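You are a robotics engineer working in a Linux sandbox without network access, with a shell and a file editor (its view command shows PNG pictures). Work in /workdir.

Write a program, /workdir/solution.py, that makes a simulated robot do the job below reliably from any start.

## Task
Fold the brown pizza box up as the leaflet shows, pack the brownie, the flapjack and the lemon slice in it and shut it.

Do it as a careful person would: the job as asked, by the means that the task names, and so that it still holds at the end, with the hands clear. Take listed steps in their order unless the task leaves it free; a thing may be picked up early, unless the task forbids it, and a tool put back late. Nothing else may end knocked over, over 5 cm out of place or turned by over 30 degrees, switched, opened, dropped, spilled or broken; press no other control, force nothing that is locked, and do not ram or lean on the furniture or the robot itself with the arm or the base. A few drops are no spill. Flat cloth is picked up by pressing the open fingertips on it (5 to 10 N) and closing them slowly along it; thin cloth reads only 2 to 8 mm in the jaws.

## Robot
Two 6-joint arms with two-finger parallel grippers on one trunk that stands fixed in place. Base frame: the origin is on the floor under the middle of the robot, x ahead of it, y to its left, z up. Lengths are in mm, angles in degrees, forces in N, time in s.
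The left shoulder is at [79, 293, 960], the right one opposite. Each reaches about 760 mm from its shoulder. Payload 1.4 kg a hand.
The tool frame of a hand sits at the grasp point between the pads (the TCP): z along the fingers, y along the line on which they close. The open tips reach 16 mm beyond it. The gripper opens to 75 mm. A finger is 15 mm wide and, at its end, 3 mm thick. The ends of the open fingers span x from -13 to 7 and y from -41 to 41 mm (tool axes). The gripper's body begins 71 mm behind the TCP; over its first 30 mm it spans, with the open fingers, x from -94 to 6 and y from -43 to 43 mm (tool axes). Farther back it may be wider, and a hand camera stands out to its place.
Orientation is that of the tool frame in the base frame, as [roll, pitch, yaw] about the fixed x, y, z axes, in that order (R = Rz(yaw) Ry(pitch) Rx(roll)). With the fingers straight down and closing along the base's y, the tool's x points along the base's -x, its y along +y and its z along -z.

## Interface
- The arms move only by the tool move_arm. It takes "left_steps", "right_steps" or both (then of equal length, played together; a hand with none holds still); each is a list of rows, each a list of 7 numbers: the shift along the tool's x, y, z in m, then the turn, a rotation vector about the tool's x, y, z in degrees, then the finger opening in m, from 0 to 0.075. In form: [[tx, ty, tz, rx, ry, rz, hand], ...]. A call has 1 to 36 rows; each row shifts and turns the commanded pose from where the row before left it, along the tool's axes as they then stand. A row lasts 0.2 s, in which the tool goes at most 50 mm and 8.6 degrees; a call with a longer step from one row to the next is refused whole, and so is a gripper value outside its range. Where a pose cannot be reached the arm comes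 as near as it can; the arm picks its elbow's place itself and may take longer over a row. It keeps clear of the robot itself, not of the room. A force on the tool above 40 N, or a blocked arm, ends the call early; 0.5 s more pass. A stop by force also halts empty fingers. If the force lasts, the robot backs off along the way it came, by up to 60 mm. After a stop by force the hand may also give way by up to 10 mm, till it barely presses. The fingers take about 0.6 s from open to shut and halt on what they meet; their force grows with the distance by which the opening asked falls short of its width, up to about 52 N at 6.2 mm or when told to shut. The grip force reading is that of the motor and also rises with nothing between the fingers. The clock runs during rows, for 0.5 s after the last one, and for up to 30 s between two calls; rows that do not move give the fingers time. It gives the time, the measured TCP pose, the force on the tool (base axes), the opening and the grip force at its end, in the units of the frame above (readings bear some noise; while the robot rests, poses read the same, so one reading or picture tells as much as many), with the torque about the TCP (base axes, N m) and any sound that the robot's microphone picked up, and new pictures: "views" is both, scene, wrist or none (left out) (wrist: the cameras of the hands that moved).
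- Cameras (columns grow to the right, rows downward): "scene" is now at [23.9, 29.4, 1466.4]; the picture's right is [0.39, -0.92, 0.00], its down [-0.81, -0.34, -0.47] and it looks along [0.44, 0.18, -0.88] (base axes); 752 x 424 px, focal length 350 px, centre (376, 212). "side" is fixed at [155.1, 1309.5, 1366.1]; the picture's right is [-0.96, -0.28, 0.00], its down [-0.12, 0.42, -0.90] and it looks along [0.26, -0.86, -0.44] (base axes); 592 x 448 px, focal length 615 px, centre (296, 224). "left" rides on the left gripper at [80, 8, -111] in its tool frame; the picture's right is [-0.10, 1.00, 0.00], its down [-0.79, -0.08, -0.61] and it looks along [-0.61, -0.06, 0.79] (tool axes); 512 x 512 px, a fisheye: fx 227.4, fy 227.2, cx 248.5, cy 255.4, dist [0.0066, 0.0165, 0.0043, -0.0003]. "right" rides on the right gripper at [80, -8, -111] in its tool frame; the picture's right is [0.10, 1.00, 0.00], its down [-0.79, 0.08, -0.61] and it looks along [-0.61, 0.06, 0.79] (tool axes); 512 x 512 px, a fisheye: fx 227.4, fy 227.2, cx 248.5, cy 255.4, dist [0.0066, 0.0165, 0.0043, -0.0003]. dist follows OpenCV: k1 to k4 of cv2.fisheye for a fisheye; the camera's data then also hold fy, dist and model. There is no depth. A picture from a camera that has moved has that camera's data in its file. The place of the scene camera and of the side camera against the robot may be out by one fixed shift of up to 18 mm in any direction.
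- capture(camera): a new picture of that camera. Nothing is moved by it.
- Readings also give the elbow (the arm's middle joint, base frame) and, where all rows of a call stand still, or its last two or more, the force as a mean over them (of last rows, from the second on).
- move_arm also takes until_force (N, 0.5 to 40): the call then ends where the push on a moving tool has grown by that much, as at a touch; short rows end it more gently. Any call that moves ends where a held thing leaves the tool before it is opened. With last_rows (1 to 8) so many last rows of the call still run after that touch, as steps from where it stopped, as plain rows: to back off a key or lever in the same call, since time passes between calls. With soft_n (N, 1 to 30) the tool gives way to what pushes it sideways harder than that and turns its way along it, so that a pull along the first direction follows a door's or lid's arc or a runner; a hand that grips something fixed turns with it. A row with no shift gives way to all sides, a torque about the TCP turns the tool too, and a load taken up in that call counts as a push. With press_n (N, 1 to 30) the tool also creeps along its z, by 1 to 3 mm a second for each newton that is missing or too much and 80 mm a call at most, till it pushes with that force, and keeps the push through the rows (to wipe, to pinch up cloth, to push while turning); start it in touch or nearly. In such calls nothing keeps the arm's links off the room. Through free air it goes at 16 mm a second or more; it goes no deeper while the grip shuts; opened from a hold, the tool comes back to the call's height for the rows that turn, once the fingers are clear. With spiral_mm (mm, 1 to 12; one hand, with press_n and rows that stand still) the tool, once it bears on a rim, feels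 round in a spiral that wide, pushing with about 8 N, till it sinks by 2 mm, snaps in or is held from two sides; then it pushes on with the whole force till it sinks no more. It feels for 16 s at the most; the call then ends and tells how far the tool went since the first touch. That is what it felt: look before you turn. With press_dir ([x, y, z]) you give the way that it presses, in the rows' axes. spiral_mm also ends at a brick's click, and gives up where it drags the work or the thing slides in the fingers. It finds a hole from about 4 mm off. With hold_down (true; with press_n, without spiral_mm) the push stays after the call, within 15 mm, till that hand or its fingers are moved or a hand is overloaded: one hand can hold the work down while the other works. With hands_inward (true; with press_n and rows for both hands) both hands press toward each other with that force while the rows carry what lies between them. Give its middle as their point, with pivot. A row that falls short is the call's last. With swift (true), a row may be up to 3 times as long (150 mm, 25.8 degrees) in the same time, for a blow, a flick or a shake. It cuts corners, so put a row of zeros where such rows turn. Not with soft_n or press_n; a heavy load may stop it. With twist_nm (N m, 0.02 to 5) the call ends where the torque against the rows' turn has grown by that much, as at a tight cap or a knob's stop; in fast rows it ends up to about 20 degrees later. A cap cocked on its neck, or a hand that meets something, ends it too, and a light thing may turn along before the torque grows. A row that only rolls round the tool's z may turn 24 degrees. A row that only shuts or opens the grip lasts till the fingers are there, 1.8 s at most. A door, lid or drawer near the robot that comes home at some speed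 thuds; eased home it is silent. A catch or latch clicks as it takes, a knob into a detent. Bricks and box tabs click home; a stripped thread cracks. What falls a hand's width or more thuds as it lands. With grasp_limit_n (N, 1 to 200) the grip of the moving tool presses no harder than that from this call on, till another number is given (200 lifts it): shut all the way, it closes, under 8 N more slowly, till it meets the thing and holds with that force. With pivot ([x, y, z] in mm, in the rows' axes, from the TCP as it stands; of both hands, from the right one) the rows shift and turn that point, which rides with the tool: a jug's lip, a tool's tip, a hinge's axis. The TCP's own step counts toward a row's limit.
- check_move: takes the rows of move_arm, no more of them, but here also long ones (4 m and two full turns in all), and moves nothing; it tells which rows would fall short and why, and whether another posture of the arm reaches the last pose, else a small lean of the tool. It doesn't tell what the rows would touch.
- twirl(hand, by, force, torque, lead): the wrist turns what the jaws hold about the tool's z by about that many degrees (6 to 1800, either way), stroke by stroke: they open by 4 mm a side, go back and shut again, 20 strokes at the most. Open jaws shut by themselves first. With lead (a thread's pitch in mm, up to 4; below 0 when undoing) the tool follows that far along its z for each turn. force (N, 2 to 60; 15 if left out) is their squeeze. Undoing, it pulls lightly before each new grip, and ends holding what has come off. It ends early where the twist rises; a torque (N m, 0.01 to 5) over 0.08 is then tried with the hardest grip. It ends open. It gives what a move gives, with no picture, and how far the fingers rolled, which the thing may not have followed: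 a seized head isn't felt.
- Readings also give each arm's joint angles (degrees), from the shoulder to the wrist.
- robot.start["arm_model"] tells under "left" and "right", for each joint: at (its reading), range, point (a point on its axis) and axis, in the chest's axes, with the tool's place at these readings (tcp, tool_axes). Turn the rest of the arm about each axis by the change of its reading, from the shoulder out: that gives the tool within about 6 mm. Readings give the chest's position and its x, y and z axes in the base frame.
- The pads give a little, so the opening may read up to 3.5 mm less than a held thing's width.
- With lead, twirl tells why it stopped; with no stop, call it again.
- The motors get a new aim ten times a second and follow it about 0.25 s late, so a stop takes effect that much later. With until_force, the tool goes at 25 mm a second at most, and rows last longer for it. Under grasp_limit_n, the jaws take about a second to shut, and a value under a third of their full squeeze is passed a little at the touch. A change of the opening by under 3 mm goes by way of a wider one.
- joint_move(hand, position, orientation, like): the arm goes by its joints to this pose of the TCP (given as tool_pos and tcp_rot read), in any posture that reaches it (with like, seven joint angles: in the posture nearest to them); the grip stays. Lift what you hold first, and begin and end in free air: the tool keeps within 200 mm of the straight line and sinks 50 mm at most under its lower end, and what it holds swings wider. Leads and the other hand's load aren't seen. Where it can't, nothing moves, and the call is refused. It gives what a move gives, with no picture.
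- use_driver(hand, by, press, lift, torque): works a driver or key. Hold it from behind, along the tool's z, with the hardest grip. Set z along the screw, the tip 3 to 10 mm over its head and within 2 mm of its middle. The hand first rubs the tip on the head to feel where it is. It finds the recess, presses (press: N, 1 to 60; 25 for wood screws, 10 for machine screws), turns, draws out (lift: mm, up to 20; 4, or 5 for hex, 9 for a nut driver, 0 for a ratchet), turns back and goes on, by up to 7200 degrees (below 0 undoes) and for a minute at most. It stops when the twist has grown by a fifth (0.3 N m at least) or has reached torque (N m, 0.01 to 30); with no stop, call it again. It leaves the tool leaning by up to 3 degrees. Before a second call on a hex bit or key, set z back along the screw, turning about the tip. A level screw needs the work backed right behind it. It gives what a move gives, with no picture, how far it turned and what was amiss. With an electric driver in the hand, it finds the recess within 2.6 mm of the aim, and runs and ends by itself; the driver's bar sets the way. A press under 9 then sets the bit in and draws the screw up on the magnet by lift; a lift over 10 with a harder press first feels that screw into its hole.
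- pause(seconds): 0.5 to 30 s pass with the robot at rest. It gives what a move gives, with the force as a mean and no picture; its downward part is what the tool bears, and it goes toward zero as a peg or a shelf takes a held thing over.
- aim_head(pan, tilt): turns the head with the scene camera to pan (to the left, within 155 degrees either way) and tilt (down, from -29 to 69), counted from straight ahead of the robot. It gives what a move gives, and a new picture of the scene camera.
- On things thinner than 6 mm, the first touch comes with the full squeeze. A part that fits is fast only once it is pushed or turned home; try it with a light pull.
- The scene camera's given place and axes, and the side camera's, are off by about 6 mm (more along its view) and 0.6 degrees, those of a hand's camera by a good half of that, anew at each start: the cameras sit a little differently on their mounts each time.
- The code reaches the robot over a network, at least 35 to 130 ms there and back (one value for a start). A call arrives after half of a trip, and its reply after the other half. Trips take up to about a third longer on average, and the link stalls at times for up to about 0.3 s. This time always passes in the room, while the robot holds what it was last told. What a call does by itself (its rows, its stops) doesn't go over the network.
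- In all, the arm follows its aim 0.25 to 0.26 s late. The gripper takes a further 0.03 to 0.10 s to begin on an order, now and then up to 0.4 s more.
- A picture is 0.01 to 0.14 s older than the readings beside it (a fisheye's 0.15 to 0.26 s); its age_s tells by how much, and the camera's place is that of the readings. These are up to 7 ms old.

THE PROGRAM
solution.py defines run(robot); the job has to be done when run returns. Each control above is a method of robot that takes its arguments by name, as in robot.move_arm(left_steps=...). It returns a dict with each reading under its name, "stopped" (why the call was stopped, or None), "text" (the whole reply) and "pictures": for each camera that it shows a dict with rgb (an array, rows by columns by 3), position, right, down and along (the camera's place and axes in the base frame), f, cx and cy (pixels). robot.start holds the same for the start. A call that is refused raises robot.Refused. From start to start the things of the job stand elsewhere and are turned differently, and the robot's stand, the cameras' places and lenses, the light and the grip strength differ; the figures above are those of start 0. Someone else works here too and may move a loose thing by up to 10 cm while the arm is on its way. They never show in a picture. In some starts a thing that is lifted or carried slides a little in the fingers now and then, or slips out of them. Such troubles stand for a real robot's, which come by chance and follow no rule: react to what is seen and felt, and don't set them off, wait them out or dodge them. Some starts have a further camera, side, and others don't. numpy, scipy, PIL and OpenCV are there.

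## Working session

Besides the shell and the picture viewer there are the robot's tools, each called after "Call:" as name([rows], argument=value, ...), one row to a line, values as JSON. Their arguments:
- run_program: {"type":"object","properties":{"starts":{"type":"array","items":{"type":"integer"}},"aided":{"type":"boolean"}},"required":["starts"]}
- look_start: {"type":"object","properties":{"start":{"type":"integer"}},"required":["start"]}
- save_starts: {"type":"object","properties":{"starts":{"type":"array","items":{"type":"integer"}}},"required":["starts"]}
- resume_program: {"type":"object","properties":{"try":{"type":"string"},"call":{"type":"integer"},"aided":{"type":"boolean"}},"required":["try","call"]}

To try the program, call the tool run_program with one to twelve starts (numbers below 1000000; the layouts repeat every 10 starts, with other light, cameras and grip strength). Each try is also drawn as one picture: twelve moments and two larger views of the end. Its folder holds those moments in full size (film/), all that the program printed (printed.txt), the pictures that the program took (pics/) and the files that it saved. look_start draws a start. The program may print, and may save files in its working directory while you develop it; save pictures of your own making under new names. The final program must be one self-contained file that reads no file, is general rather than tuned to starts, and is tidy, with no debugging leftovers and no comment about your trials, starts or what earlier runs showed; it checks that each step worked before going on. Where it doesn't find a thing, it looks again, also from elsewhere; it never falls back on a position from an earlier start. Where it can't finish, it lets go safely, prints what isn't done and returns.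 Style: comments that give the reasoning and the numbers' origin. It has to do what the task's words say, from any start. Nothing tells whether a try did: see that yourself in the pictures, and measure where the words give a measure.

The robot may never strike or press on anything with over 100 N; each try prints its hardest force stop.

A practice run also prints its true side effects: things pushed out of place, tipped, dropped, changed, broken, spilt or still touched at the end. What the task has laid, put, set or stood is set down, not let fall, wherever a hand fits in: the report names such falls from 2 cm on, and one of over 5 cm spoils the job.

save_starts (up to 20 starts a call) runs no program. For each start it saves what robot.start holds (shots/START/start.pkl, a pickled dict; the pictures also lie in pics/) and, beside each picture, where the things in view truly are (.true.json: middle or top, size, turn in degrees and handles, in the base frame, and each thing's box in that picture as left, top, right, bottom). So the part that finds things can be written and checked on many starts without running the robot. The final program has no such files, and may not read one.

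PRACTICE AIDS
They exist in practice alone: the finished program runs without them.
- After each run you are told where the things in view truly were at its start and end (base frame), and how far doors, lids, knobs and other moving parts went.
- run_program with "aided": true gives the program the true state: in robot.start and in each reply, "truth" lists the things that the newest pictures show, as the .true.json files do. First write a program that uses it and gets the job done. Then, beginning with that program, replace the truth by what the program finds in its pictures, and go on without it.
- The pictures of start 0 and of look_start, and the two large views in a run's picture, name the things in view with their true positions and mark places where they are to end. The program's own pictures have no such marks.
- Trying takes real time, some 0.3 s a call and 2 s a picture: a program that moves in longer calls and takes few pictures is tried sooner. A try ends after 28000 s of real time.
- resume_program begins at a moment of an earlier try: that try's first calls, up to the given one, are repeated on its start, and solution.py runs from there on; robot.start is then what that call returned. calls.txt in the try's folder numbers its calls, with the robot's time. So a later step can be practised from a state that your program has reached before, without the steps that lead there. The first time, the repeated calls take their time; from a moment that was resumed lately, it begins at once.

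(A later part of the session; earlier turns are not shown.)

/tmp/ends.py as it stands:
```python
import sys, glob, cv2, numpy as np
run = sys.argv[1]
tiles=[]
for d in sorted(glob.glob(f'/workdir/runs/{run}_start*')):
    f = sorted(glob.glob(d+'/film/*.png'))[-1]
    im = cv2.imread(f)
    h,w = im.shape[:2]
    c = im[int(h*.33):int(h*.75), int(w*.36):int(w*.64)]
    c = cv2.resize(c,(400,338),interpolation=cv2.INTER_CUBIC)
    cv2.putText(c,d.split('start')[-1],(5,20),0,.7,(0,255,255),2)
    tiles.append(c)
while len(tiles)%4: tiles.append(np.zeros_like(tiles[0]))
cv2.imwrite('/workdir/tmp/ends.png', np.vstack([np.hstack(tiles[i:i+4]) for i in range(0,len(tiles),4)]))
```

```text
truly, at the end (base frame, mm): brown pizza box middle [422.0, 78.0, 741.0], turned 4.0 degrees; brownie middle [411.0, 100.0, 753.0], turned -178.0 degrees; brown pizza box inside top [422.0, 80.0, 743.0], turned 4.0 degrees; flapjack middle [407.0, 142.0, 753.0], turned -178.0 degrees; lemon slice middle [406.0, 39.0, 753.0], turned -176.0 degrees; brown pizza box left back ear middle [353.0, 167.0, 768.0], turned to 89.5 degrees (shut 90.0, open 0.0); brown pizza box back wall middle [415.0, 175.0, 768.0], turned to 88.9 degrees (shut 90.0, open 0.0); brown pizza box right back ear middle [477.0, 176.0, 768.0], turned to 89.5 degrees (shut 90.0, open 0.0); brown pizza box lid middle [422.0, 84.0, 791.0], turned to 93.2 degrees (shut 90.0, open 0.0); brown pizza box left lid wing middle [335.0, 75.0, 770.0], turned to 88.9 degrees (shut 90.0, open 0.0); brown pizza box left side middle [331.0, 71.0, 768.0], turned to 89.5 degrees (shut 90.0, open 0.0); brown pizza box right lid wing middle [509.0, 88.0, 770.0], turned to 89.1 degrees (shut 90.0, open 0.0); brown pizza box right side middle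 [514.0, 85.0, 768.0], turned to 89.5 degrees (shut 90.0, open 0.0); brown pizza box wall top middle [429.0, -15.0, 795.0], turned to 82.5 degrees (shut 90.0, open 0.0); brown pizza box left front ear middle [367.0, -19.0, 768.0], turned to 89.6 degrees (shut 90.0, open 0.0); brown pizza box lid flap middle [429.0, -7.0, 766.0], turned to 86.8 degrees (shut 90.0, open 0.0)
truly, parts that move: brown pizza box inner wall turns from 90 (shut) to 0 (open) degrees: -0 at the start, -0 to 110.9 on the way, 96.6 at the end; brown pizza box wall top turns from 90 (shut) to 0 (open) degrees: -0 at the start, -0.2 to 97.9 on the way, 82.5 at the end; brown pizza box left side turns from 90 (shut) to 0 (open) degrees: 0 at the start, 0 to 144.9 on the way, 89.5 at the end; brown pizza box front wall turns from 90 (shut) to 0 (open) degrees: -0 at the start, -0 to 90.7 on the way, 89.5 at the end; brown pizza box left front ear turns from 90 (shut) to 0 (open) degrees: -0 at the start, -24 to 147 on the way, 89.6 at the end; brown pizza box right front ear turns from 90 (shut) to 0 (open) degrees: -0 at the start, -14.6 to 150.3 on the way, 89.6 at the end; brown pizza box left back ear turns from 90 (shut) to 0 (open) degrees: 0 at the start, -24 to 153.3 on the way, 89.5 at the end; brown pizza box back wall turns from 90 (shut) to 0 (open) degrees: -0 at the start, -2.4 to 90.5 on the way, 88.9 at the end
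The box is folded, packed and shut.

start 205: the program ran to its end; ended at 1099 s after 487 calls; force stops 0; side effects: none; picture: runs/084_start205/film.png
truly, at the start (base frame, mm): brown pizza box middle [479.0, 292.0, 741.0], turned 21.0 degrees; brownie middle [408.0, -150.0, 750.0], turned -4.0 degrees; brown pizza box inside top [479.0, 294.0, 743.0], turned 21.0 degrees; flapjack middle [396.0, -24.0, 750.0], turned -55.0 degrees; lemon slice middle [528.0, -44.0, 750.0], turned 160.0 degrees; brown pizza box left side middle [369.0, 250.0, 741.0], turned to 0.0 degrees (shut 90.0, open 0.0); brown pizza box left back ear middle [325.0, 365.0, 741.0], turned to 0.0 degrees (shut 90.0, open 0.0); brown pizza box left front ear middle [413.0, 136.0, 741.0], turned to -0.0 degrees (shut 90.0, open 0.0); brown pizza box back wall middle [435.0, 407.0, 741.0], turned to -0.0 degrees (shut 90.0, open 0.0); brown pizza box front wall middle [523.0, 177.0, 741.0], turned to -0.0 degrees (shut 90.0, open 0.0); brown pizza box wall top middle [534.0, 149.0, 741.0], turned to -0.0 degrees (shut 90.0, open 0.0); brown pizza box inner wall middle [544.0, 122.0, 741.0], turned to -0.0 degrees (shut 90.0, open 0.0); brown pizza box right side middle [590.0, 334.0, 741.0], turned to 0.0 degrees (shut 90.0, open 0.0); brown pizza box left lid wing middle [291.0, 482.0, 741.0], turned to 0.0 degrees (shut 90.0, open 0.0); brown pizza box lid middle [393.0, 518.0, 741.0], turned to 0.0 degrees (shut 90.0, open 0.0); brown pizza box right back ear middle [546.0, 449.0, 741.0], turned to 0.0 degrees (shut 90.0, open 0.0)
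truly, at the end (base frame, mm): brown pizza box middle [425.0, 88.0, 741.0], turned 6.0 degrees; brownie middle [421.0, 48.0, 753.0], turned 5.0 degrees; brown pizza box inside top [425.0, 89.0, 743.0], turned 6.0 degrees; flapjack middle [414.0, 147.0, 753.0], turned -177.0 degrees; lemon slice middle [408.0, 107.0, 753.0], turned -177.0 degrees; brown pizza box left back ear middle [354.0, 174.0, 768.0], turned to 89.6 degrees (shut 90.0, open 0.0); brown pizza box back wall middle [416.0, 184.0, 768.0], turned to 89.8 degrees (shut 90.0, open 0.0); brown pizza box right back ear middle [478.0, 187.0, 768.0], turned to 89.6 degrees (shut 90.0, open 0.0); brown pizza box lid middle [425.0, 93.0, 791.0], turned to 92.3 degrees (shut 90.0, open 0.0); brown pizza box left lid wing middle [338.0, 81.0, 770.0], turned to 89.4 degrees (shut 90.0, open 0.0); brown pizza box left side middle [334.0, 79.0, 768.0], turned to 89.5 degrees (shut 90.0, open 0.0); brown pizza box right lid wing middle [512.0, 98.0, 770.0], turned to 89.4 degrees (shut 90.0, open 0.0); brown pizza box right side middle [516.0, 96.0, 768.0], turned to 89.5 degrees (shut 90.0, open 0.0); brown pizza box wall top middle [434.0, -6.0, 795.0], turned to 80.1 degrees (shut 90.0, open 0.0); brown pizza box left front ear middle [372.0, -11.0, 768.0], turned to 89.6 degrees (shut 90.0, open 0.0); brown pizza box lid flap middle [433.0, 2.0, 766.0], turned to 87.9 degrees (shut 90.0, open 0.0)
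truly, parts that move: brown pizza box left side turns from 90 (shut) to 0 (open) degrees: 0 at the start, 0 to 143.8 on the way, 89.5 at the end; brown pizza box left back ear turns from 90 (shut) to 0 (open) degrees: 0 at the start, -21.1 to 145.1 on the way, 89.6 at the end; brown pizza box left front ear turns from 90 (shut) to 0 (open) degrees: -0 at the start, -21.1 to 144.4 on the way, 89.6 at the end; brown pizza box back wall turns from 90 (shut) to 0 (open) degrees: -0 at the start, -2.5 to 90.5 on the way, 89.8 at the end; brown pizza box front wall turns from 90 (shut) to 0 (open) degrees: -0 at the start, -0.1 to 90.7 on the way, 89.6 at the end; brown pizza box wall top turns from 90 (shut) to 0 (open) degrees: -0 at the start, -0.2 to 98.1 on the way, 80.1 at the end; brown pizza box inner wall turns from 90 (shut) to 0 (open) degrees: -0 at the start, -0 to 109.8 on the way, 99 at the end; brown pizza box right side turns from 90 (shut) to 0 (open) degrees: 0 at the start, 0 to 142.2 on the way, 89.5 at the end
The box is folded, packed and shut.

start 206: the program ran to its end; ended at 1004 s after 448 calls; force stops 0; side effects: none; picture: runs/084_start206/film.png
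truly, at the start (base frame, mm): brown pizza box middle [492.0, 44.0, 741.0], turned 18.0 degrees; brownie middle [371.0, -211.0, 750.0], turned 83.0 degrees; brown pizza box inside top [492.0, 46.0, 743.0], turned 18.0 degrees; flapjack middle [484.0, -273.0, 750.0], turned -77.0 degrees; lemon slice middle [611.0, -240.0, 750.0], turned 16.0 degrees; brown pizza box left back ear middle [342.0, 124.0, 741.0], turned to 0.0 degrees (shut 90.0, open 0.0); brown pizza box left side middle [380.0, 7.0, 741.0], turned to 0.0 degrees (shut 90.0, open 0.0); brown pizza box left front ear middle [418.0, -109.0, 741.0], turned to -0.0 degrees (shut 90.0, open 0.0); brown pizza box left lid wing middle [314.0, 243.0, 741.0], turned to 0.0 degrees (shut 90.0, open 0.0); brown pizza box back wall middle [454.0, 161.0, 741.0], turned to -0.0 degrees (shut 90.0, open 0.0); brown pizza box inner wall middle [549.0, -130.0, 741.0], turned to -0.0 degrees (shut 90.0, open 0.0); brown pizza box wall top middle [540.0, -102.0, 741.0], turned to -0.0 degrees (shut 90.0, open 0.0); brown pizza box front wall middle [531.0, -73.0, 741.0], turned to -0.0 degrees (shut 90.0, open 0.0); brown pizza box lid middle [417.0, 273.0, 741.0], turned to 0.0 degrees (shut 90.0, open 0.0); brown pizza box right back ear middle [567.0, 197.0, 741.0], turned to 0.0 degrees (shut 90.0, open 0.0); brown pizza box right side middle [605.0, 81.0, 741.0], turned to 0.0 degrees (shut 90.0, open 0.0)
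truly, at the end (base frame, mm): brown pizza box middle [433.0, 90.0, 741.0], turned 7.0 degrees; brownie middle [419.0, 152.0, 753.0], turned 3.0 degrees; brown pizza box inside top [433.0, 92.0, 743.0], turned 7.0 degrees; flapjack middle [426.0, 110.0, 753.0], turned 4.0 degrees; lemon slice middle [425.0, 51.0, 753.0], turned 7.0 degrees; brown pizza box left back ear middle [361.0, 174.0, 768.0], turned to 92.1 degrees (shut 90.0, open 0.0); brown pizza box back wall middle [422.0, 186.0, 768.0], turned to 89.4 degrees (shut 90.0, open 0.0); brown pizza box right back ear middle [484.0, 190.0, 768.0], turned to 89.6 degrees (shut 90.0, open 0.0); brown pizza box lid middle [433.0, 96.0, 791.0], turned to 92.7 degrees (shut 90.0, open 0.0); brown pizza box left lid wing middle [347.0, 83.0, 770.0], turned to 89.6 degrees (shut 90.0, open 0.0); brown pizza box left side middle [342.0, 79.0, 768.0], turned to 89.6 degrees (shut 90.0, open 0.0); brown pizza box right lid wing middle [520.0, 103.0, 770.0], turned to 89.5 degrees (shut 90.0, open 0.0); brown pizza box right side middle [524.0, 101.0, 768.0], turned to 89.5 degrees (shut 90.0, open 0.0); brown pizza box wall top middle [444.0, -3.0, 795.0], turned to 79.7 degrees (shut 90.0, open 0.0); brown pizza box left front ear middle [383.0, -10.0, 768.0], turned to 89.6 degrees (shut 90.0, open 0.0); brown pizza box lid flap middle [444.0, 5.0, 766.0], turned to 87.4 degrees (shut 90.0, open 0.0)
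truly, parts that move: brown pizza box left back ear turns from 90 (shut) to 0 (open) degrees: 0 at the start, -14.5 to 159.9 on the way, 92.1 at the end; brown pizza box left side turns from 90 (shut) to 0 (open) degrees: 0 at the start, 0 to 141.7 on the way, 89.6 at the end; brown pizza box left front ear turns from 90 (shut) to 0 (open) degrees: -0 at the start, -14.5 to 155.2 on the way, 89.6 at the end; brown pizza box left lid wing turns from 90 (shut) to 0 (open) degrees: 0 at the start, 0 to 151.2 on the way, 89.6 at the end; brown pizza box back wall turns from 90 (shut) to 0 (open) degrees: -0 at the start, -0.8 to 90.5 on the way, 89.4 at the end; brown pizza box inner wall turns from 90 (shut) to 0 (open) degrees: -0 at the start, -0 to 110.9 on the way, 99.4 at the end; brown pizza box wall top turns from 90 (shut) to 0 (open) degrees: -0 at the start, -0.3 to 97.2 on the way, 79.7 at the end; brown pizza box front wall turns from 90 (shut) to 0 (open) degrees: -0 at the start, -0.1 to 90.7 on the way, 89.6 at the end
The box is folded, packed and shut.

start 207: the program ran to its end; ended at 1072 s after 483 calls; force stops 0; side effects: none; picture: runs/084_start207/film.png
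truly, at the start (base frame, mm): brown pizza box middle [444.0, 280.0, 741.0], turned 12.0 degrees; brownie middle [331.0, -145.0, 750.0], turned -84.0 degrees; brown pizza box inside top [444.0, 282.0, 743.0], turned 12.0 degrees; flapjack middle [580.0, -145.0, 750.0], turned -82.0 degrees; lemon slice middle [432.0, -47.0, 750.0], turned 159.0 degrees; brown pizza box left side middle [329.0, 255.0, 741.0], turned to 0.0 degrees (shut 90.0, open 0.0); brown pizza box left front ear middle [355.0, 136.0, 741.0], turned to -0.0 degrees (shut 90.0, open 0.0); brown pizza box front wall middle [470.0, 160.0, 741.0], turned to -0.0 degrees (shut 90.0, open 0.0); brown pizza box wall top middle [476.0, 130.0, 741.0], turned to -0.0 degrees (shut 90.0, open 0.0); brown pizza box inner wall middle [483.0, 102.0, 741.0], turned to -0.0 degrees (shut 90.0, open 0.0); brown pizza box left back ear middle [303.0, 375.0, 741.0], turned to 0.0 degrees (shut 90.0, open 0.0); brown pizza box back wall middle [419.0, 401.0, 741.0], turned to -0.0 degrees (shut 90.0, open 0.0); brown pizza box right side middle [560.0, 305.0, 741.0], turned to 0.0 degrees (shut 90.0, open 0.0); brown pizza box right front ear middle [585.0, 185.0, 741.0], turned to -0.0 degrees (shut 90.0, open 0.0); brown pizza box right back ear middle [534.0, 425.0, 741.0], turned to 0.0 degrees (shut 90.0, open 0.0); brown pizza box left lid wing middle [288.0, 497.0, 741.0], turned to 0.0 degrees (shut 90.0, open 0.0)
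truly, at the end (base frame, mm): brown pizza box middle [415.0, 82.0, 741.0], turned 4.0 degrees; brownie middle [410.0, 104.0, 753.0], turned 178.0 degrees; brown pizza box inside top [415.0, 83.0, 743.0], turned 4.0 degrees; flapjack middle [410.0, 43.0, 753.0], turned -177.0 degrees; lemon slice middle [401.0, 147.0, 753.0], turned -178.0 degrees; brown pizza box left back ear middle [346.0, 170.0, 768.0], turned to 89.6 degrees (shut 90.0, open 0.0); brown pizza box back wall middle [407.0, 178.0, 768.0], turned to 89.7 degrees (shut 90.0, open 0.0); brown pizza box right back ear middle [470.0, 179.0, 768.0], turned to 89.6 degrees (shut 90.0, open 0.0); brown pizza box lid middle [414.0, 87.0, 791.0], turned to 92.3 degrees (shut 90.0, open 0.0); brown pizza box left lid wing middle [328.0, 78.0, 770.0], turned to 89.4 degrees (shut 90.0, open 0.0); brown pizza box left side middle [323.0, 75.0, 768.0], turned to 89.5 degrees (shut 90.0, open 0.0); brown pizza box right lid wing middle [501.0, 91.0, 770.0], turned to 89.5 degrees (shut 90.0, open 0.0); brown pizza box right side middle [506.0, 89.0, 768.0], turned to 89.5 degrees (shut 90.0, open 0.0); brown pizza box wall top middle [422.0, -12.0, 795.0], turned to 80.2 degrees (shut 90.0, open 0.0); brown pizza box left front ear middle [359.0, -16.0, 768.0], turned to 89.6 degrees (shut 90.0, open 0.0); brown pizza box lid flap middle [421.0, -4.0, 766.0], turned to 87.8 degrees (shut 90.0, open 0.0)
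truly, parts that move: brown pizza box left side turns from 90 (shut) to 0 (open) degrees: 0 at the start, 0 to 144.7 on the way, 89.5 at the end; brown pizza box left front ear turns from 90 (shut) to 0 (open) degrees: -0 at the start, -23.4 to 146.2 on the way, 89.6 at the end; brown pizza box front wall turns from 90 (shut) to 0 (open) degrees: -0 at the start, -0.1 to 90.6 on the way, 89.6 at the end; brown pizza box wall top turns from 90 (shut) to 0 (open) degrees: -0 at the start, -0.2 to 97.6 on the way, 80.2 at the end; brown pizza box inner wall turns from 90 (shut) to 0 (open) degrees: -0 at the start, -0 to 108 on the way, 98.9 at the end; brown pizza box left back ear turns from 90 (shut) to 0 (open) degrees: 0 at the start, -23.4 to 153.8 on the way, 89.6 at the end; brown pizza box back wall turns from 90 (shut) to 0 (open) degrees: -0 at the start, -2.4 to 90.5 on the way, 89.7 at the end; brown pizza box right side turns from 90 (shut) to 0 (open) degrees: 0 at the start, 0 to 142.7 on the way, 89.5 at the end
The box is folded, packed and shut.

start 208: the program ran to its end; ended at 1148 s after 518 calls; force stops 0; side effects: none; picture: runs/084_start208/film.png
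truly, at the start (base frame, mm): brown pizza box middle [457.0, 251.0, 741.0], turned -16.0 degrees; brownie middle [398.0, -256.0, 750.0], turned -160.0 degrees; brown pizza box inside top [458.0, 253.0, 743.0], turned -16.0 degrees; flapjack middle [479.0, -40.0, 750.0], turned 124.0 degrees; lemon slice middle [634.0, -75.0, 750.0], turned -105.0 degrees; brown pizza box left front ear middle [309.0, 167.0, 741.0], turned to -0.0 degrees (shut 90.0, open 0.0); brown pizza box left side middle [344.0, 285.0, 741.0], turned to 0.0 degrees (shut 90.0, open 0.0); brown pizza box front wall middle [422.0, 133.0, 741.0], turned to -0.0 degrees (shut 90.0, open 0.0); brown pizza box wall top middle [414.0, 104.0, 741.0], turned to -0.0 degrees (shut 90.0, open 0.0); brown pizza box inner wall middle [405.0, 76.0, 741.0], turned to -0.0 degrees (shut 90.0, open 0.0); brown pizza box left back ear middle [379.0, 402.0, 741.0], turned to 0.0 degrees (shut 90.0, open 0.0); brown pizza box right front ear middle [535.0, 100.0, 741.0], turned to -0.0 degrees (shut 90.0, open 0.0); brown pizza box back wall middle [492.0, 369.0, 741.0], turned to -0.0 degrees (shut 90.0, open 0.0); brown pizza box right side middle [570.0, 218.0, 741.0], turned to 0.0 degrees (shut 90.0, open 0.0); brown pizza box right back ear middle [605.0, 335.0, 741.0], turned to 0.0 degrees (shut 90.0, open 0.0); brown pizza box left lid wing middle [423.0, 517.0, 741.0], turned to 0.0 degrees (shut 90.0, open 0.0)
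truly, at the end (base frame, mm): brown pizza box middle [413.0, 83.0, 741.0], turned 6.0 degrees; brownie middle [403.0, 145.0, 753.0], turned 179.0 degrees; brown pizza box inside top [412.0, 84.0, 743.0], turned 6.0 degrees; flapjack middle [401.0, 102.0, 753.0], turned -178.0 degrees; lemon slice middle [403.0, 41.0, 753.0], turned -175.0 degrees; brown pizza box left back ear middle [341.0, 169.0, 768.0], turned to 91.0 degrees (shut 90.0, open 0.0); brown pizza box back wall middle [403.0, 179.0, 768.0], turned to 88.6 degrees (shut 90.0, open 0.0); brown pizza box right back ear middle [465.0, 182.0, 768.0], turned to 89.5 degrees (shut 90.0, open 0.0); brown pizza box lid middle [412.0, 89.0, 791.0], turned to 93.5 degrees (shut 90.0, open 0.0); brown pizza box left lid wing middle [325.0, 78.0, 770.0], turned to 89.4 degrees (shut 90.0, open 0.0); brown pizza box left side middle [321.0, 74.0, 768.0], turned to 89.6 degrees (shut 90.0, open 0.0); brown pizza box right lid wing middle [499.0, 95.0, 770.0], turned to 89.2 degrees (shut 90.0, open 0.0); brown pizza box right side middle [504.0, 92.0, 768.0], turned to 89.5 degrees (shut 90.0, open 0.0); brown pizza box wall top middle [422.0, -10.0, 795.0], turned to 82.7 degrees (shut 90.0, open 0.0); brown pizza box left front ear middle [360.0, -16.0, 768.0], turned to 89.6 degrees (shut 90.0, open 0.0); brown pizza box lid flap middle [421.0, -2.0, 766.0], turned to 86.5 degrees (shut 90.0, open 0.0)
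truly, parts that move: brown pizza box left front ear turns from 90 (shut) to 0 (open) degrees: -0 at the start, -23.4 to 151.7 on the way, 89.6 at the end; brown pizza box left side turns from 90 (shut) to 0 (open) degrees: 0 at the start, 0 to 144.7 on the way, 89.6 at the end; brown pizza box front wall turns from 90 (shut) to 0 (open) degrees: -0 at the start, -0.8 to 90.5 on the way, 89.5 at the end; brown pizza box wall top turns from 90 (shut) to 0 (open) degrees: -0 at the start, -0.1 to 97.9 on the way, 82.7 at the end; brown pizza box inner wall turns from 90 (shut) to 0 (open) degrees: -0 at the start, -0 to 110.3 on the way, 96.4 at the end; brown pizza box left back ear turns from 90 (shut) to 0 (open) degrees: 0 at the start, -23.4 to 160.6 on the way, 91 at the end; brown pizza box right front ear turns from 90 (shut) to 0 (open) degrees: -0 at the start, -18.6 to 149.8 on the way, 89.6 at the end; brown pizza box back wall turns from 90 (shut) to 0 (open) degrees: -0 at the start, -0.9 to 90.5 on the way, 88.6 at the end
folding the lid's wing: the fingers did not get the card
checking on folding the lid's wing: the box has been moved
The box is folded, packed and shut.

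start 209: the program ran to its end; ended at 1112 s after 507 calls; force stops 0; side effects: none; picture: runs/084_start209/film.png
truly, at the start (base frame, mm): brown pizza box middle [522.0, 115.0, 741.0], turned 9.0 degrees; brownie middle [409.0, -139.0, 750.0], turned -82.0 degrees; brown pizza box inside top [521.0, 116.0, 743.0], turned 9.0 degrees; flapjack middle [564.0, -153.0, 750.0], turned -129.0 degrees; lemon slice middle [704.0, -135.0, 750.0], turned -87.0 degrees; brown pizza box left side middle [405.0, 96.0, 741.0], turned to 0.0 degrees (shut 90.0, open 0.0); brown pizza box left back ear middle [386.0, 217.0, 741.0], turned to 0.0 degrees (shut 90.0, open 0.0); brown pizza box left front ear middle [425.0, -25.0, 741.0], turned to -0.0 degrees (shut 90.0, open 0.0); brown pizza box left lid wing middle [376.0, 339.0, 741.0], turned to 0.0 degrees (shut 90.0, open 0.0); brown pizza box back wall middle [502.0, 236.0, 741.0], turned to -0.0 degrees (shut 90.0, open 0.0); brown pizza box front wall middle [542.0, -7.0, 741.0], turned to -0.0 degrees (shut 90.0, open 0.0); brown pizza box lid middle [483.0, 353.0, 741.0], turned to 0.0 degrees (shut 90.0, open 0.0); brown pizza box inner wall middle [551.0, -65.0, 741.0], turned to -0.0 degrees (shut 90.0, open 0.0); brown pizza box wall top middle [546.0, -36.0, 741.0], turned to -0.0 degrees (shut 90.0, open 0.0); brown pizza box right side middle [638.0, 134.0, 741.0], turned to 0.0 degrees (shut 90.0, open 0.0); brown pizza box right back ear middle [619.0, 255.0, 741.0], turned to 0.0 degrees (shut 90.0, open 0.0)
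truly, at the end (base frame, mm): brown pizza box middle [431.0, 85.0, 741.0], turned 4.0 degrees; brownie middle [419.0, 146.0, 753.0], turned -180.0 degrees; brown pizza box inside top [431.0, 87.0, 743.0], turned 4.0 degrees; flapjack middle [421.0, 105.0, 753.0], turned -180.0 degrees; lemon slice middle [414.0, 45.0, 753.0], turned -176.0 degrees; brown pizza box left back ear middle [362.0, 174.0, 768.0], turned to 89.5 degrees (shut 90.0, open 0.0); brown pizza box back wall middle [424.0, 182.0, 768.0], turned to 88.8 degrees (shut 90.0, open 0.0); brown pizza box right back ear middle [486.0, 183.0, 768.0], turned to 89.5 degrees (shut 90.0, open 0.0); brown pizza box lid middle [430.0, 91.0, 791.0], turned to 93.3 degrees (shut 90.0, open 0.0); brown pizza box left lid wing middle [343.0, 82.0, 770.0], turned to 89.4 degrees (shut 90.0, open 0.0); brown pizza box left side middle [339.0, 78.0, 768.0], turned to 89.5 degrees (shut 90.0, open 0.0); brown pizza box right lid wing middle [517.0, 95.0, 770.0], turned to 89.5 degrees (shut 90.0, open 0.0); brown pizza box right side middle [522.0, 92.0, 768.0], turned to 89.5 degrees (shut 90.0, open 0.0); brown pizza box wall top middle [438.0, -8.0, 795.0], turned to 80.2 degrees (shut 90.0, open 0.0); brown pizza box left front ear middle [375.0, -13.0, 768.0], turned to 89.6 degrees (shut 90.0, open 0.0); brown pizza box lid flap middle [437.0, 0.0, 766.0], turned to 86.7 degrees (shut 90.0, open 0.0)
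truly, parts that move: brown pizza box left side turns from 90 (shut) to 0 (open) degrees: 0 at the start, 0 to 142.9 on the way, 89.5 at the end; brown pizza box left back ear turns from 90 (shut) to 0 (open) degrees: 0 at the start, -18.5 to 161.2 on the way, 89.5 at the end; brown pizza box left front ear turns from 90 (shut) to 0 (open) degrees: -0 at the start, -18.6 to 147.3 on the way, 89.6 at the end; brown pizza box left lid wing turns from 90 (shut) to 0 (open) degrees: 0 at the start, -0.7 to 152.5 on the way, 89.4 at the end; brown pizza box back wall turns from 90 (shut) to 0 (open) degrees: -0 at the start, -1.4 to 90.5 on the way, 88.8 at the end; brown pizza box front wall turns from 90 (shut) to 0 (open) degrees: -0 at the start, -0.6 to 90.7 on the way, 89.6 at the end; brown pizza box lid turns from 90 (shut) to 0 (open) degrees: 0 at the start, -1.3 to 93.3 on the way, 93.3 at the end; brown pizza box inner wall turns from 90 (shut) to 0 (open) degrees: -0 at the start, -0 to 109.3 on the way, 98.9 at the end
The box is folded, packed and shut.

start 214: the program ran to its end; ended at 1047 s after 473 calls; force stops 0; side effects: none; picture: runs/084_start214/film.png
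truly, at the start (base frame, mm): brown pizza box middle [389.0, 133.0, 741.0], turned -11.0 degrees; brownie middle [327.0, -165.0, 750.0], turned 137.0 degrees; brown pizza box inside top [389.0, 135.0, 743.0], turned -11.0 degrees; flapjack middle [475.0, -177.0, 750.0], turned 128.0 degrees; lemon slice middle [594.0, -144.0, 750.0], turned 126.0 degrees; brown pizza box inner wall middle [353.0, -46.0, 741.0], turned to -0.0 degrees (shut 90.0, open 0.0); brown pizza box wall top middle [359.0, -17.0, 741.0], turned to -0.0 degrees (shut 90.0, open 0.0); brown pizza box left side middle [273.0, 156.0, 741.0], turned to 0.0 degrees (shut 90.0, open 0.0); brown pizza box front wall middle [365.0, 12.0, 741.0], turned to -0.0 degrees (shut 90.0, open 0.0); brown pizza box left front ear middle [249.0, 35.0, 741.0], turned to -0.0 degrees (shut 90.0, open 0.0); brown pizza box left back ear middle [296.0, 276.0, 741.0], turned to 0.0 degrees (shut 90.0, open 0.0); brown pizza box back wall middle [412.0, 254.0, 741.0], turned to -0.0 degrees (shut 90.0, open 0.0); brown pizza box right front ear middle [481.0, -10.0, 741.0], turned to -0.0 degrees (shut 90.0, open 0.0); brown pizza box right side middle [505.0, 110.0, 741.0], turned to 0.0 degrees (shut 90.0, open 0.0); brown pizza box right back ear middle [528.0, 230.0, 741.0], turned to 0.0 degrees (shut 90.0, open 0.0); brown pizza box left lid wing middle [330.0, 394.0, 741.0], turned to 0.0 degrees (shut 90.0, open 0.0)
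truly, at the end (base frame, mm): brown pizza box middle [427.0, 78.0, 741.0], turned 6.0 degrees; brownie middle [423.0, 96.0, 753.0], turned -177.0 degrees; brown pizza box inside top [427.0, 80.0, 743.0], turned 6.0 degrees; flapjack middle [418.0, 139.0, 753.0], turned 179.0 degrees; lemon slice middle [419.0, 37.0, 753.0], turned -173.0 degrees; brown pizza box left back ear middle [355.0, 164.0, 768.0], turned to 89.6 degrees (shut 90.0, open 0.0); brown pizza box back wall middle [416.0, 174.0, 768.0], turned to 89.1 degrees (shut 90.0, open 0.0); brown pizza box right back ear middle [479.0, 178.0, 768.0], turned to 89.6 degrees (shut 90.0, open 0.0); brown pizza box lid middle [426.0, 84.0, 791.0], turned to 93.0 degrees (shut 90.0, open 0.0); brown pizza box left lid wing middle [340.0, 72.0, 770.0], turned to 89.1 degrees (shut 90.0, open 0.0); brown pizza box left side middle [336.0, 68.0, 768.0], turned to 89.5 degrees (shut 90.0, open 0.0); brown pizza box right lid wing middle [513.0, 90.0, 770.0], turned to 89.6 degrees (shut 90.0, open 0.0); brown pizza box right side middle [518.0, 88.0, 768.0], turned to 89.5 degrees (shut 90.0, open 0.0); brown pizza box wall top middle [437.0, -15.0, 795.0], turned to 81.0 degrees (shut 90.0, open 0.0); brown pizza box left front ear middle [375.0, -22.0, 768.0], turned to 89.6 degrees (shut 90.0, open 0.0); brown pizza box lid flap middle [436.0, -7.0, 766.0], turned to 87.1 degrees (shut 90.0, open 0.0)
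truly, parts that move: brown pizza box inner wall turns from 90 (shut) to 0 (open) degrees: -0 at the start, -0 to 107.1 on the way, 98.1 at the end; brown pizza box wall top turns from 90 (shut) to 0 (open) degrees: -0 at the start, -0.2 to 98.1 on the way, 81 at the end; brown pizza box left side turns from 90 (shut) to 0 (open) degrees: 0 at the start, 0 to 145.2 on the way, 89.5 at the end; brown pizza box front wall turns from 90 (shut) to 0 (open) degrees: -0 at the start, -1.2 to 90.6 on the way, 89.5 at the end; brown pizza box left front ear turns from 90 (shut) to 0 (open) degrees: -0 at the start, -24.9 to 145.5 on the way, 89.6 at the end; brown pizza box left back ear turns from 90 (shut) to 0 (open) degrees: 0 at the start, -24.9 to 156.6 on the way, 89.6 at the end; brown pizza box back wall turns from 90 (shut) to 0 (open) degrees: -0 at the start, -2.4 to 90.5 on the way, 89.1 at the end; brown pizza box right front ear turns from 90 (shut) to 0 (open) degrees: -0 at the start, -17.4 to 150.4 on the way, 89.6 at the end
The box is folded, packed and shut.
```

```bash
cd /workdir; cp solution.py solution_084.py; cmp solution.py runs/084_start200/solution.py && echo same; python3 /tmp/ends.py 084; python3 - <<'E'
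import cv2
im=cv2.imread('/workdir/tmp/ends.png'); cv2.imwrite('/workdir/tmp/ends.png',cv2.resize(im,None,fx=.7,fy=.7,interpolation=cv2.INTER_AREA))
E
sed -n 95,200p dev/g_lid.py
```

```text
same
        def way(t, lid, flap=-10.0, rock=0.0, **more):
            return self.flap_way(box.moved(back=t, lid=lid, rock=rock), flap, -30, **more)
        # The box comes level again while the wall rises its first 40 degrees; the lid gives 8 degrees under the load.
        shares = np.linspace(0, 1, 17)[1:]
        self.move(left=[way(back + (50 - back) * k, lid + (8 - lid) * load, flap + 10 - (flap + 20) * load, rock * (1 - k),
                            fold=1.6 * load, twist=-0.2 * load) for k, load in zip(shares, np.minimum(4 * shares, 1))],
                  right=[self.carried(box.place, self.rock * (1 - k)) for k in shares], rest=0)
        self.rock = box.angles['rock'] = 0.0
        fingers(self, 'left', 'half up'); where(self, 'left'); show(self, '', 'left', True)   #D
        self.move(left=[way(t, 8, fold=1.7, twist=-0.2) for t in np.linspace(50, 90, 13)[1:]]
                  + [way(90, 18, fold=2.2, twist=-0.2, speed=10)])
        fingers(self, 'left', 'lid up'); where(self, 'left'); show(self, '', 'scene', True)   #D
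        self.call('pause', seconds=15)      # the ears stop the wall at 90 degrees, so only time can set its crease
        self.move(left=[way(t, t / 9, -t / 18) for t in range(85, 34, -5)])
        self.release('left', way(36, 3, 0, gap=38))
        self.move(left=way(36, 3, 0, out=50))

    def slope(self):
        """The lid's angle to the floor: 0 lying open, 180 shut."""
        return self.box.angles['back'] + self.box.angles['lid']

    def lid_stands(self):
        """Let go, the upright wall springs back to 30 or 40 degrees. From under 15, a push would only bend the lid."""
        return self.box.angles['back'] > 15 and self.slope() > 30

    def raise_back(self):
        """Leaflet step 6."""
        unsure = ('back', 'flap') if self.box.angles['flap'] > 10 else ('back',)

        def step():
            self.take_wall()
            # Rocked by 18 degrees, the flat lid ends 14 cm above the table, where the left hand gets round it.
            self.carry(430, 52, 8, rock=np.clip(18 - self.slope() / 2, 0, 18))
            self.look_at_lid()
            self.raise_lid()
            self.box.angles.update(back=36, lid=3, flap=0)
        self.insist('raising the back wall', self.lid_stands, step, lambda: self.look_at_lid(*unsure))
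        mark(self, 'J')   #D

    def bend(self, way, come, first, until, rests):
        """Pinches a flap of the lid, turns it well past its place and holds it there till the crease has set."""
        self.pinch('left', way, come, first)
        self.move(left=[way(t, twist=0.25) for t in np.linspace(first, until, 17)[1:]])
        fingers(self, 'left', 'over'); show(self, '', 'left')   #D
        if self.arms['left'].opening < 0.6:
            raise Failed('the card slipped out of the fingers')
        self.call('pause', seconds=8)
        self.move(left=[way(t) for t in np.linspace(until, rests, 8)[1:]])
        self.release('left', way(rests, gap=38))
        self.move(left=way(rests, 50))

    def fold_wing(self, name, slope, come):
        """Folds a wing, with the box rocked till the lid has the `slope` at which the left hand reaches it. The hand
        comes round the wing by way of the angles `come`."""
        self.take_wall()
        self.carry(440, 30, 45, rock=np.clip(slope - self.slope(), 0, 18))
        self.look_at_lid()
        box, first = self.box, self.box.angles[name]

        def way(t, out=0.0, gap=None, twist=0.0, **more):
            C, A, O, _ = crease(box, name, 51)
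            along = box.point('lid', 0, 0)[1][:, 1]
            d = turn(A * t) @ O
            R = frame(-along * cosd(22) - d * sind(22), -d)
            return Way(C + 33 * d - out * R[:, 2], R, gap, twist=twist * A, **more)
        self.bend(way, [t for t in come if t > first] + [first], first, 153, 90)
        box.angles[name] = 89

    def turn_to_flap(self, *unsure):
        """Turns the flap toward the left hand, whose camera then sees the near wing as well."""
        self.take_wall()
        self.carry(435, 95, -12, rock=np.clip(47 - self.slope(), 0, 10))
        self.look_at_lid(*unsure)

    def fold_flap(self):
        """Folds the lid's flap. The back wall gives 10 degrees under the push, and the hand follows it."""
        self.turn_to_flap()
        box, first = self.box, self.box.angles['flap'] + 10

        def way(t, *a, **more):
            if not a and deep: a = (-15,)   #D
            return self.flap_way(box.moved(back=box.angles['back'] - np.interp(t, (50, 110), (0, 10))), t, -20, *a, **more)
        deep = induced(self, 'deep')   #D
        self.bend(way, [first], first, 130, 70)      # any farther, and the hand would meet the lid
        box.angles['flap'] = 68

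    def fold_lid_edges(self):
        """Leaflet step 7. Should the back wall sink meanwhile, it is raised again first."""
        # For each: the angle that it springs back to, how it is folded, and the look that checks on it.
        for name, rests, fold, look in (('wing+', 89, lambda: self.fold_wing('wing+', 47, ()), self.look_at_lid),
                                        ('wing-', 89, lambda: self.fold_wing('wing-', 56, (75, 50, 25)), self.turn_to_flap),
                                        ('flap', 68, self.fold_flap, self.look_at_lid)):
            def folded():
                return self.box.angles[name] > rests - 16

            def step():
                self.raise_back()
                if not folded():
                    fold()
            self.insist("folding the lid's " + name[:4], lambda: folded() and self.lid_stands(), step, lambda: look(name))
            self.box.angles[name] = rests      # surer than the picture, which shows it nearly edge-on
            mark(self, name)   #D

    def stop_way(self, tilt, z, gap, off=0.0):
        """The right hand with its outer finger against the front wall, or so far `off` it."""
        box = self.box
```

View /workdir/tmp/ends.png

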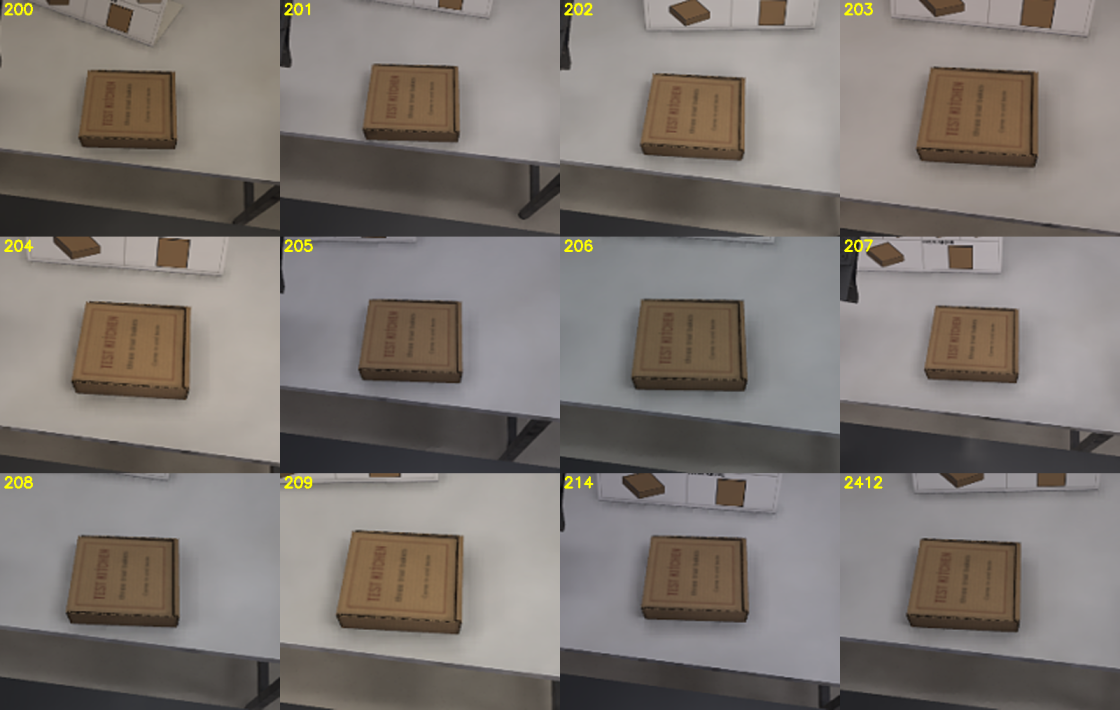

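```bash
cd /workdir; for s in 202 208; do echo == $s; awk '$2>690 && $2<900 && ($4=="capture" || $4=="pause"){printf "%s:%s:%s ", $1, int($2), substr($4,1,1)}' runs/084_start$s/calls.txt; echo; done; python3 - <<'E'
import cv2,numpy as np,glob,re
rows=[]
for s in (202,208):
    d=f'/workdir/runs/084_start{s}'
    t={int(l.split()[0]):float(l.split()[1]) for l in open(d+'/calls.txt') if l[0].isdigit()}
    fs=[f for f in sorted(glob.glob(d+'/pics/*.png')) if 720<t.get(int(f.split('/')[-1][:3]),0)<905]
    print(s,[(f.split('/')[-1][:-4],int(t[int(f.split('/')[-1][:3])])) for f in fs])
    tiles=[]
    for f in fs[:12]:
        im=cv2.resize(cv2.imread(f),(230,230),interpolation=cv2.INTER_AREA); cv2.putText(im,f.split('/')[-1][:-4],(2,14),0,.5,(0,255,255),1); tiles.append(im)
    while len(tiles)<12: tiles.append(np.zeros_like(tiles[0]))
    rows+= [np.hstack(tiles[:6]),np.hstack(tiles[6:])]
cv2.imwrite('/workdir/tmp/a.png',np.vstack(rows))
E
```

```text
== 202
295:712:p 300:721:c 303:725:c 313:754:c 316:764:c 325:779:c 328:783:c 337:813:p 343:825:c 346:828:c 354:853:p 359:862:c 365:875:c 368:880:c 370:885:c 375:890:c 
== 208
294:692:p 299:701:c 302:705:c 309:731:p 314:741:c 317:745:c 329:778:c 332:788:c 341:802:c 344:807:c 351:835:p 357:847:c 360:850:c 368:875:p 373:884:c 379:897:c 
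202 [('301_right', 723), ('313_left', 754), ('327_left', 783), ('330_left', 790), ('343_left', 825), ('346_left', 828), ('357_right', 860), ('360_right', 866), ('369_left', 884), ('372_left', 887)]
208 [('320_left', 753), ('323_right', 759), ('334_left', 790), ('347_left', 816), ('350_left', 826), ('363_left', 855), ('366_left', 861), ('379_right', 897), ('382_right', 902)]
```

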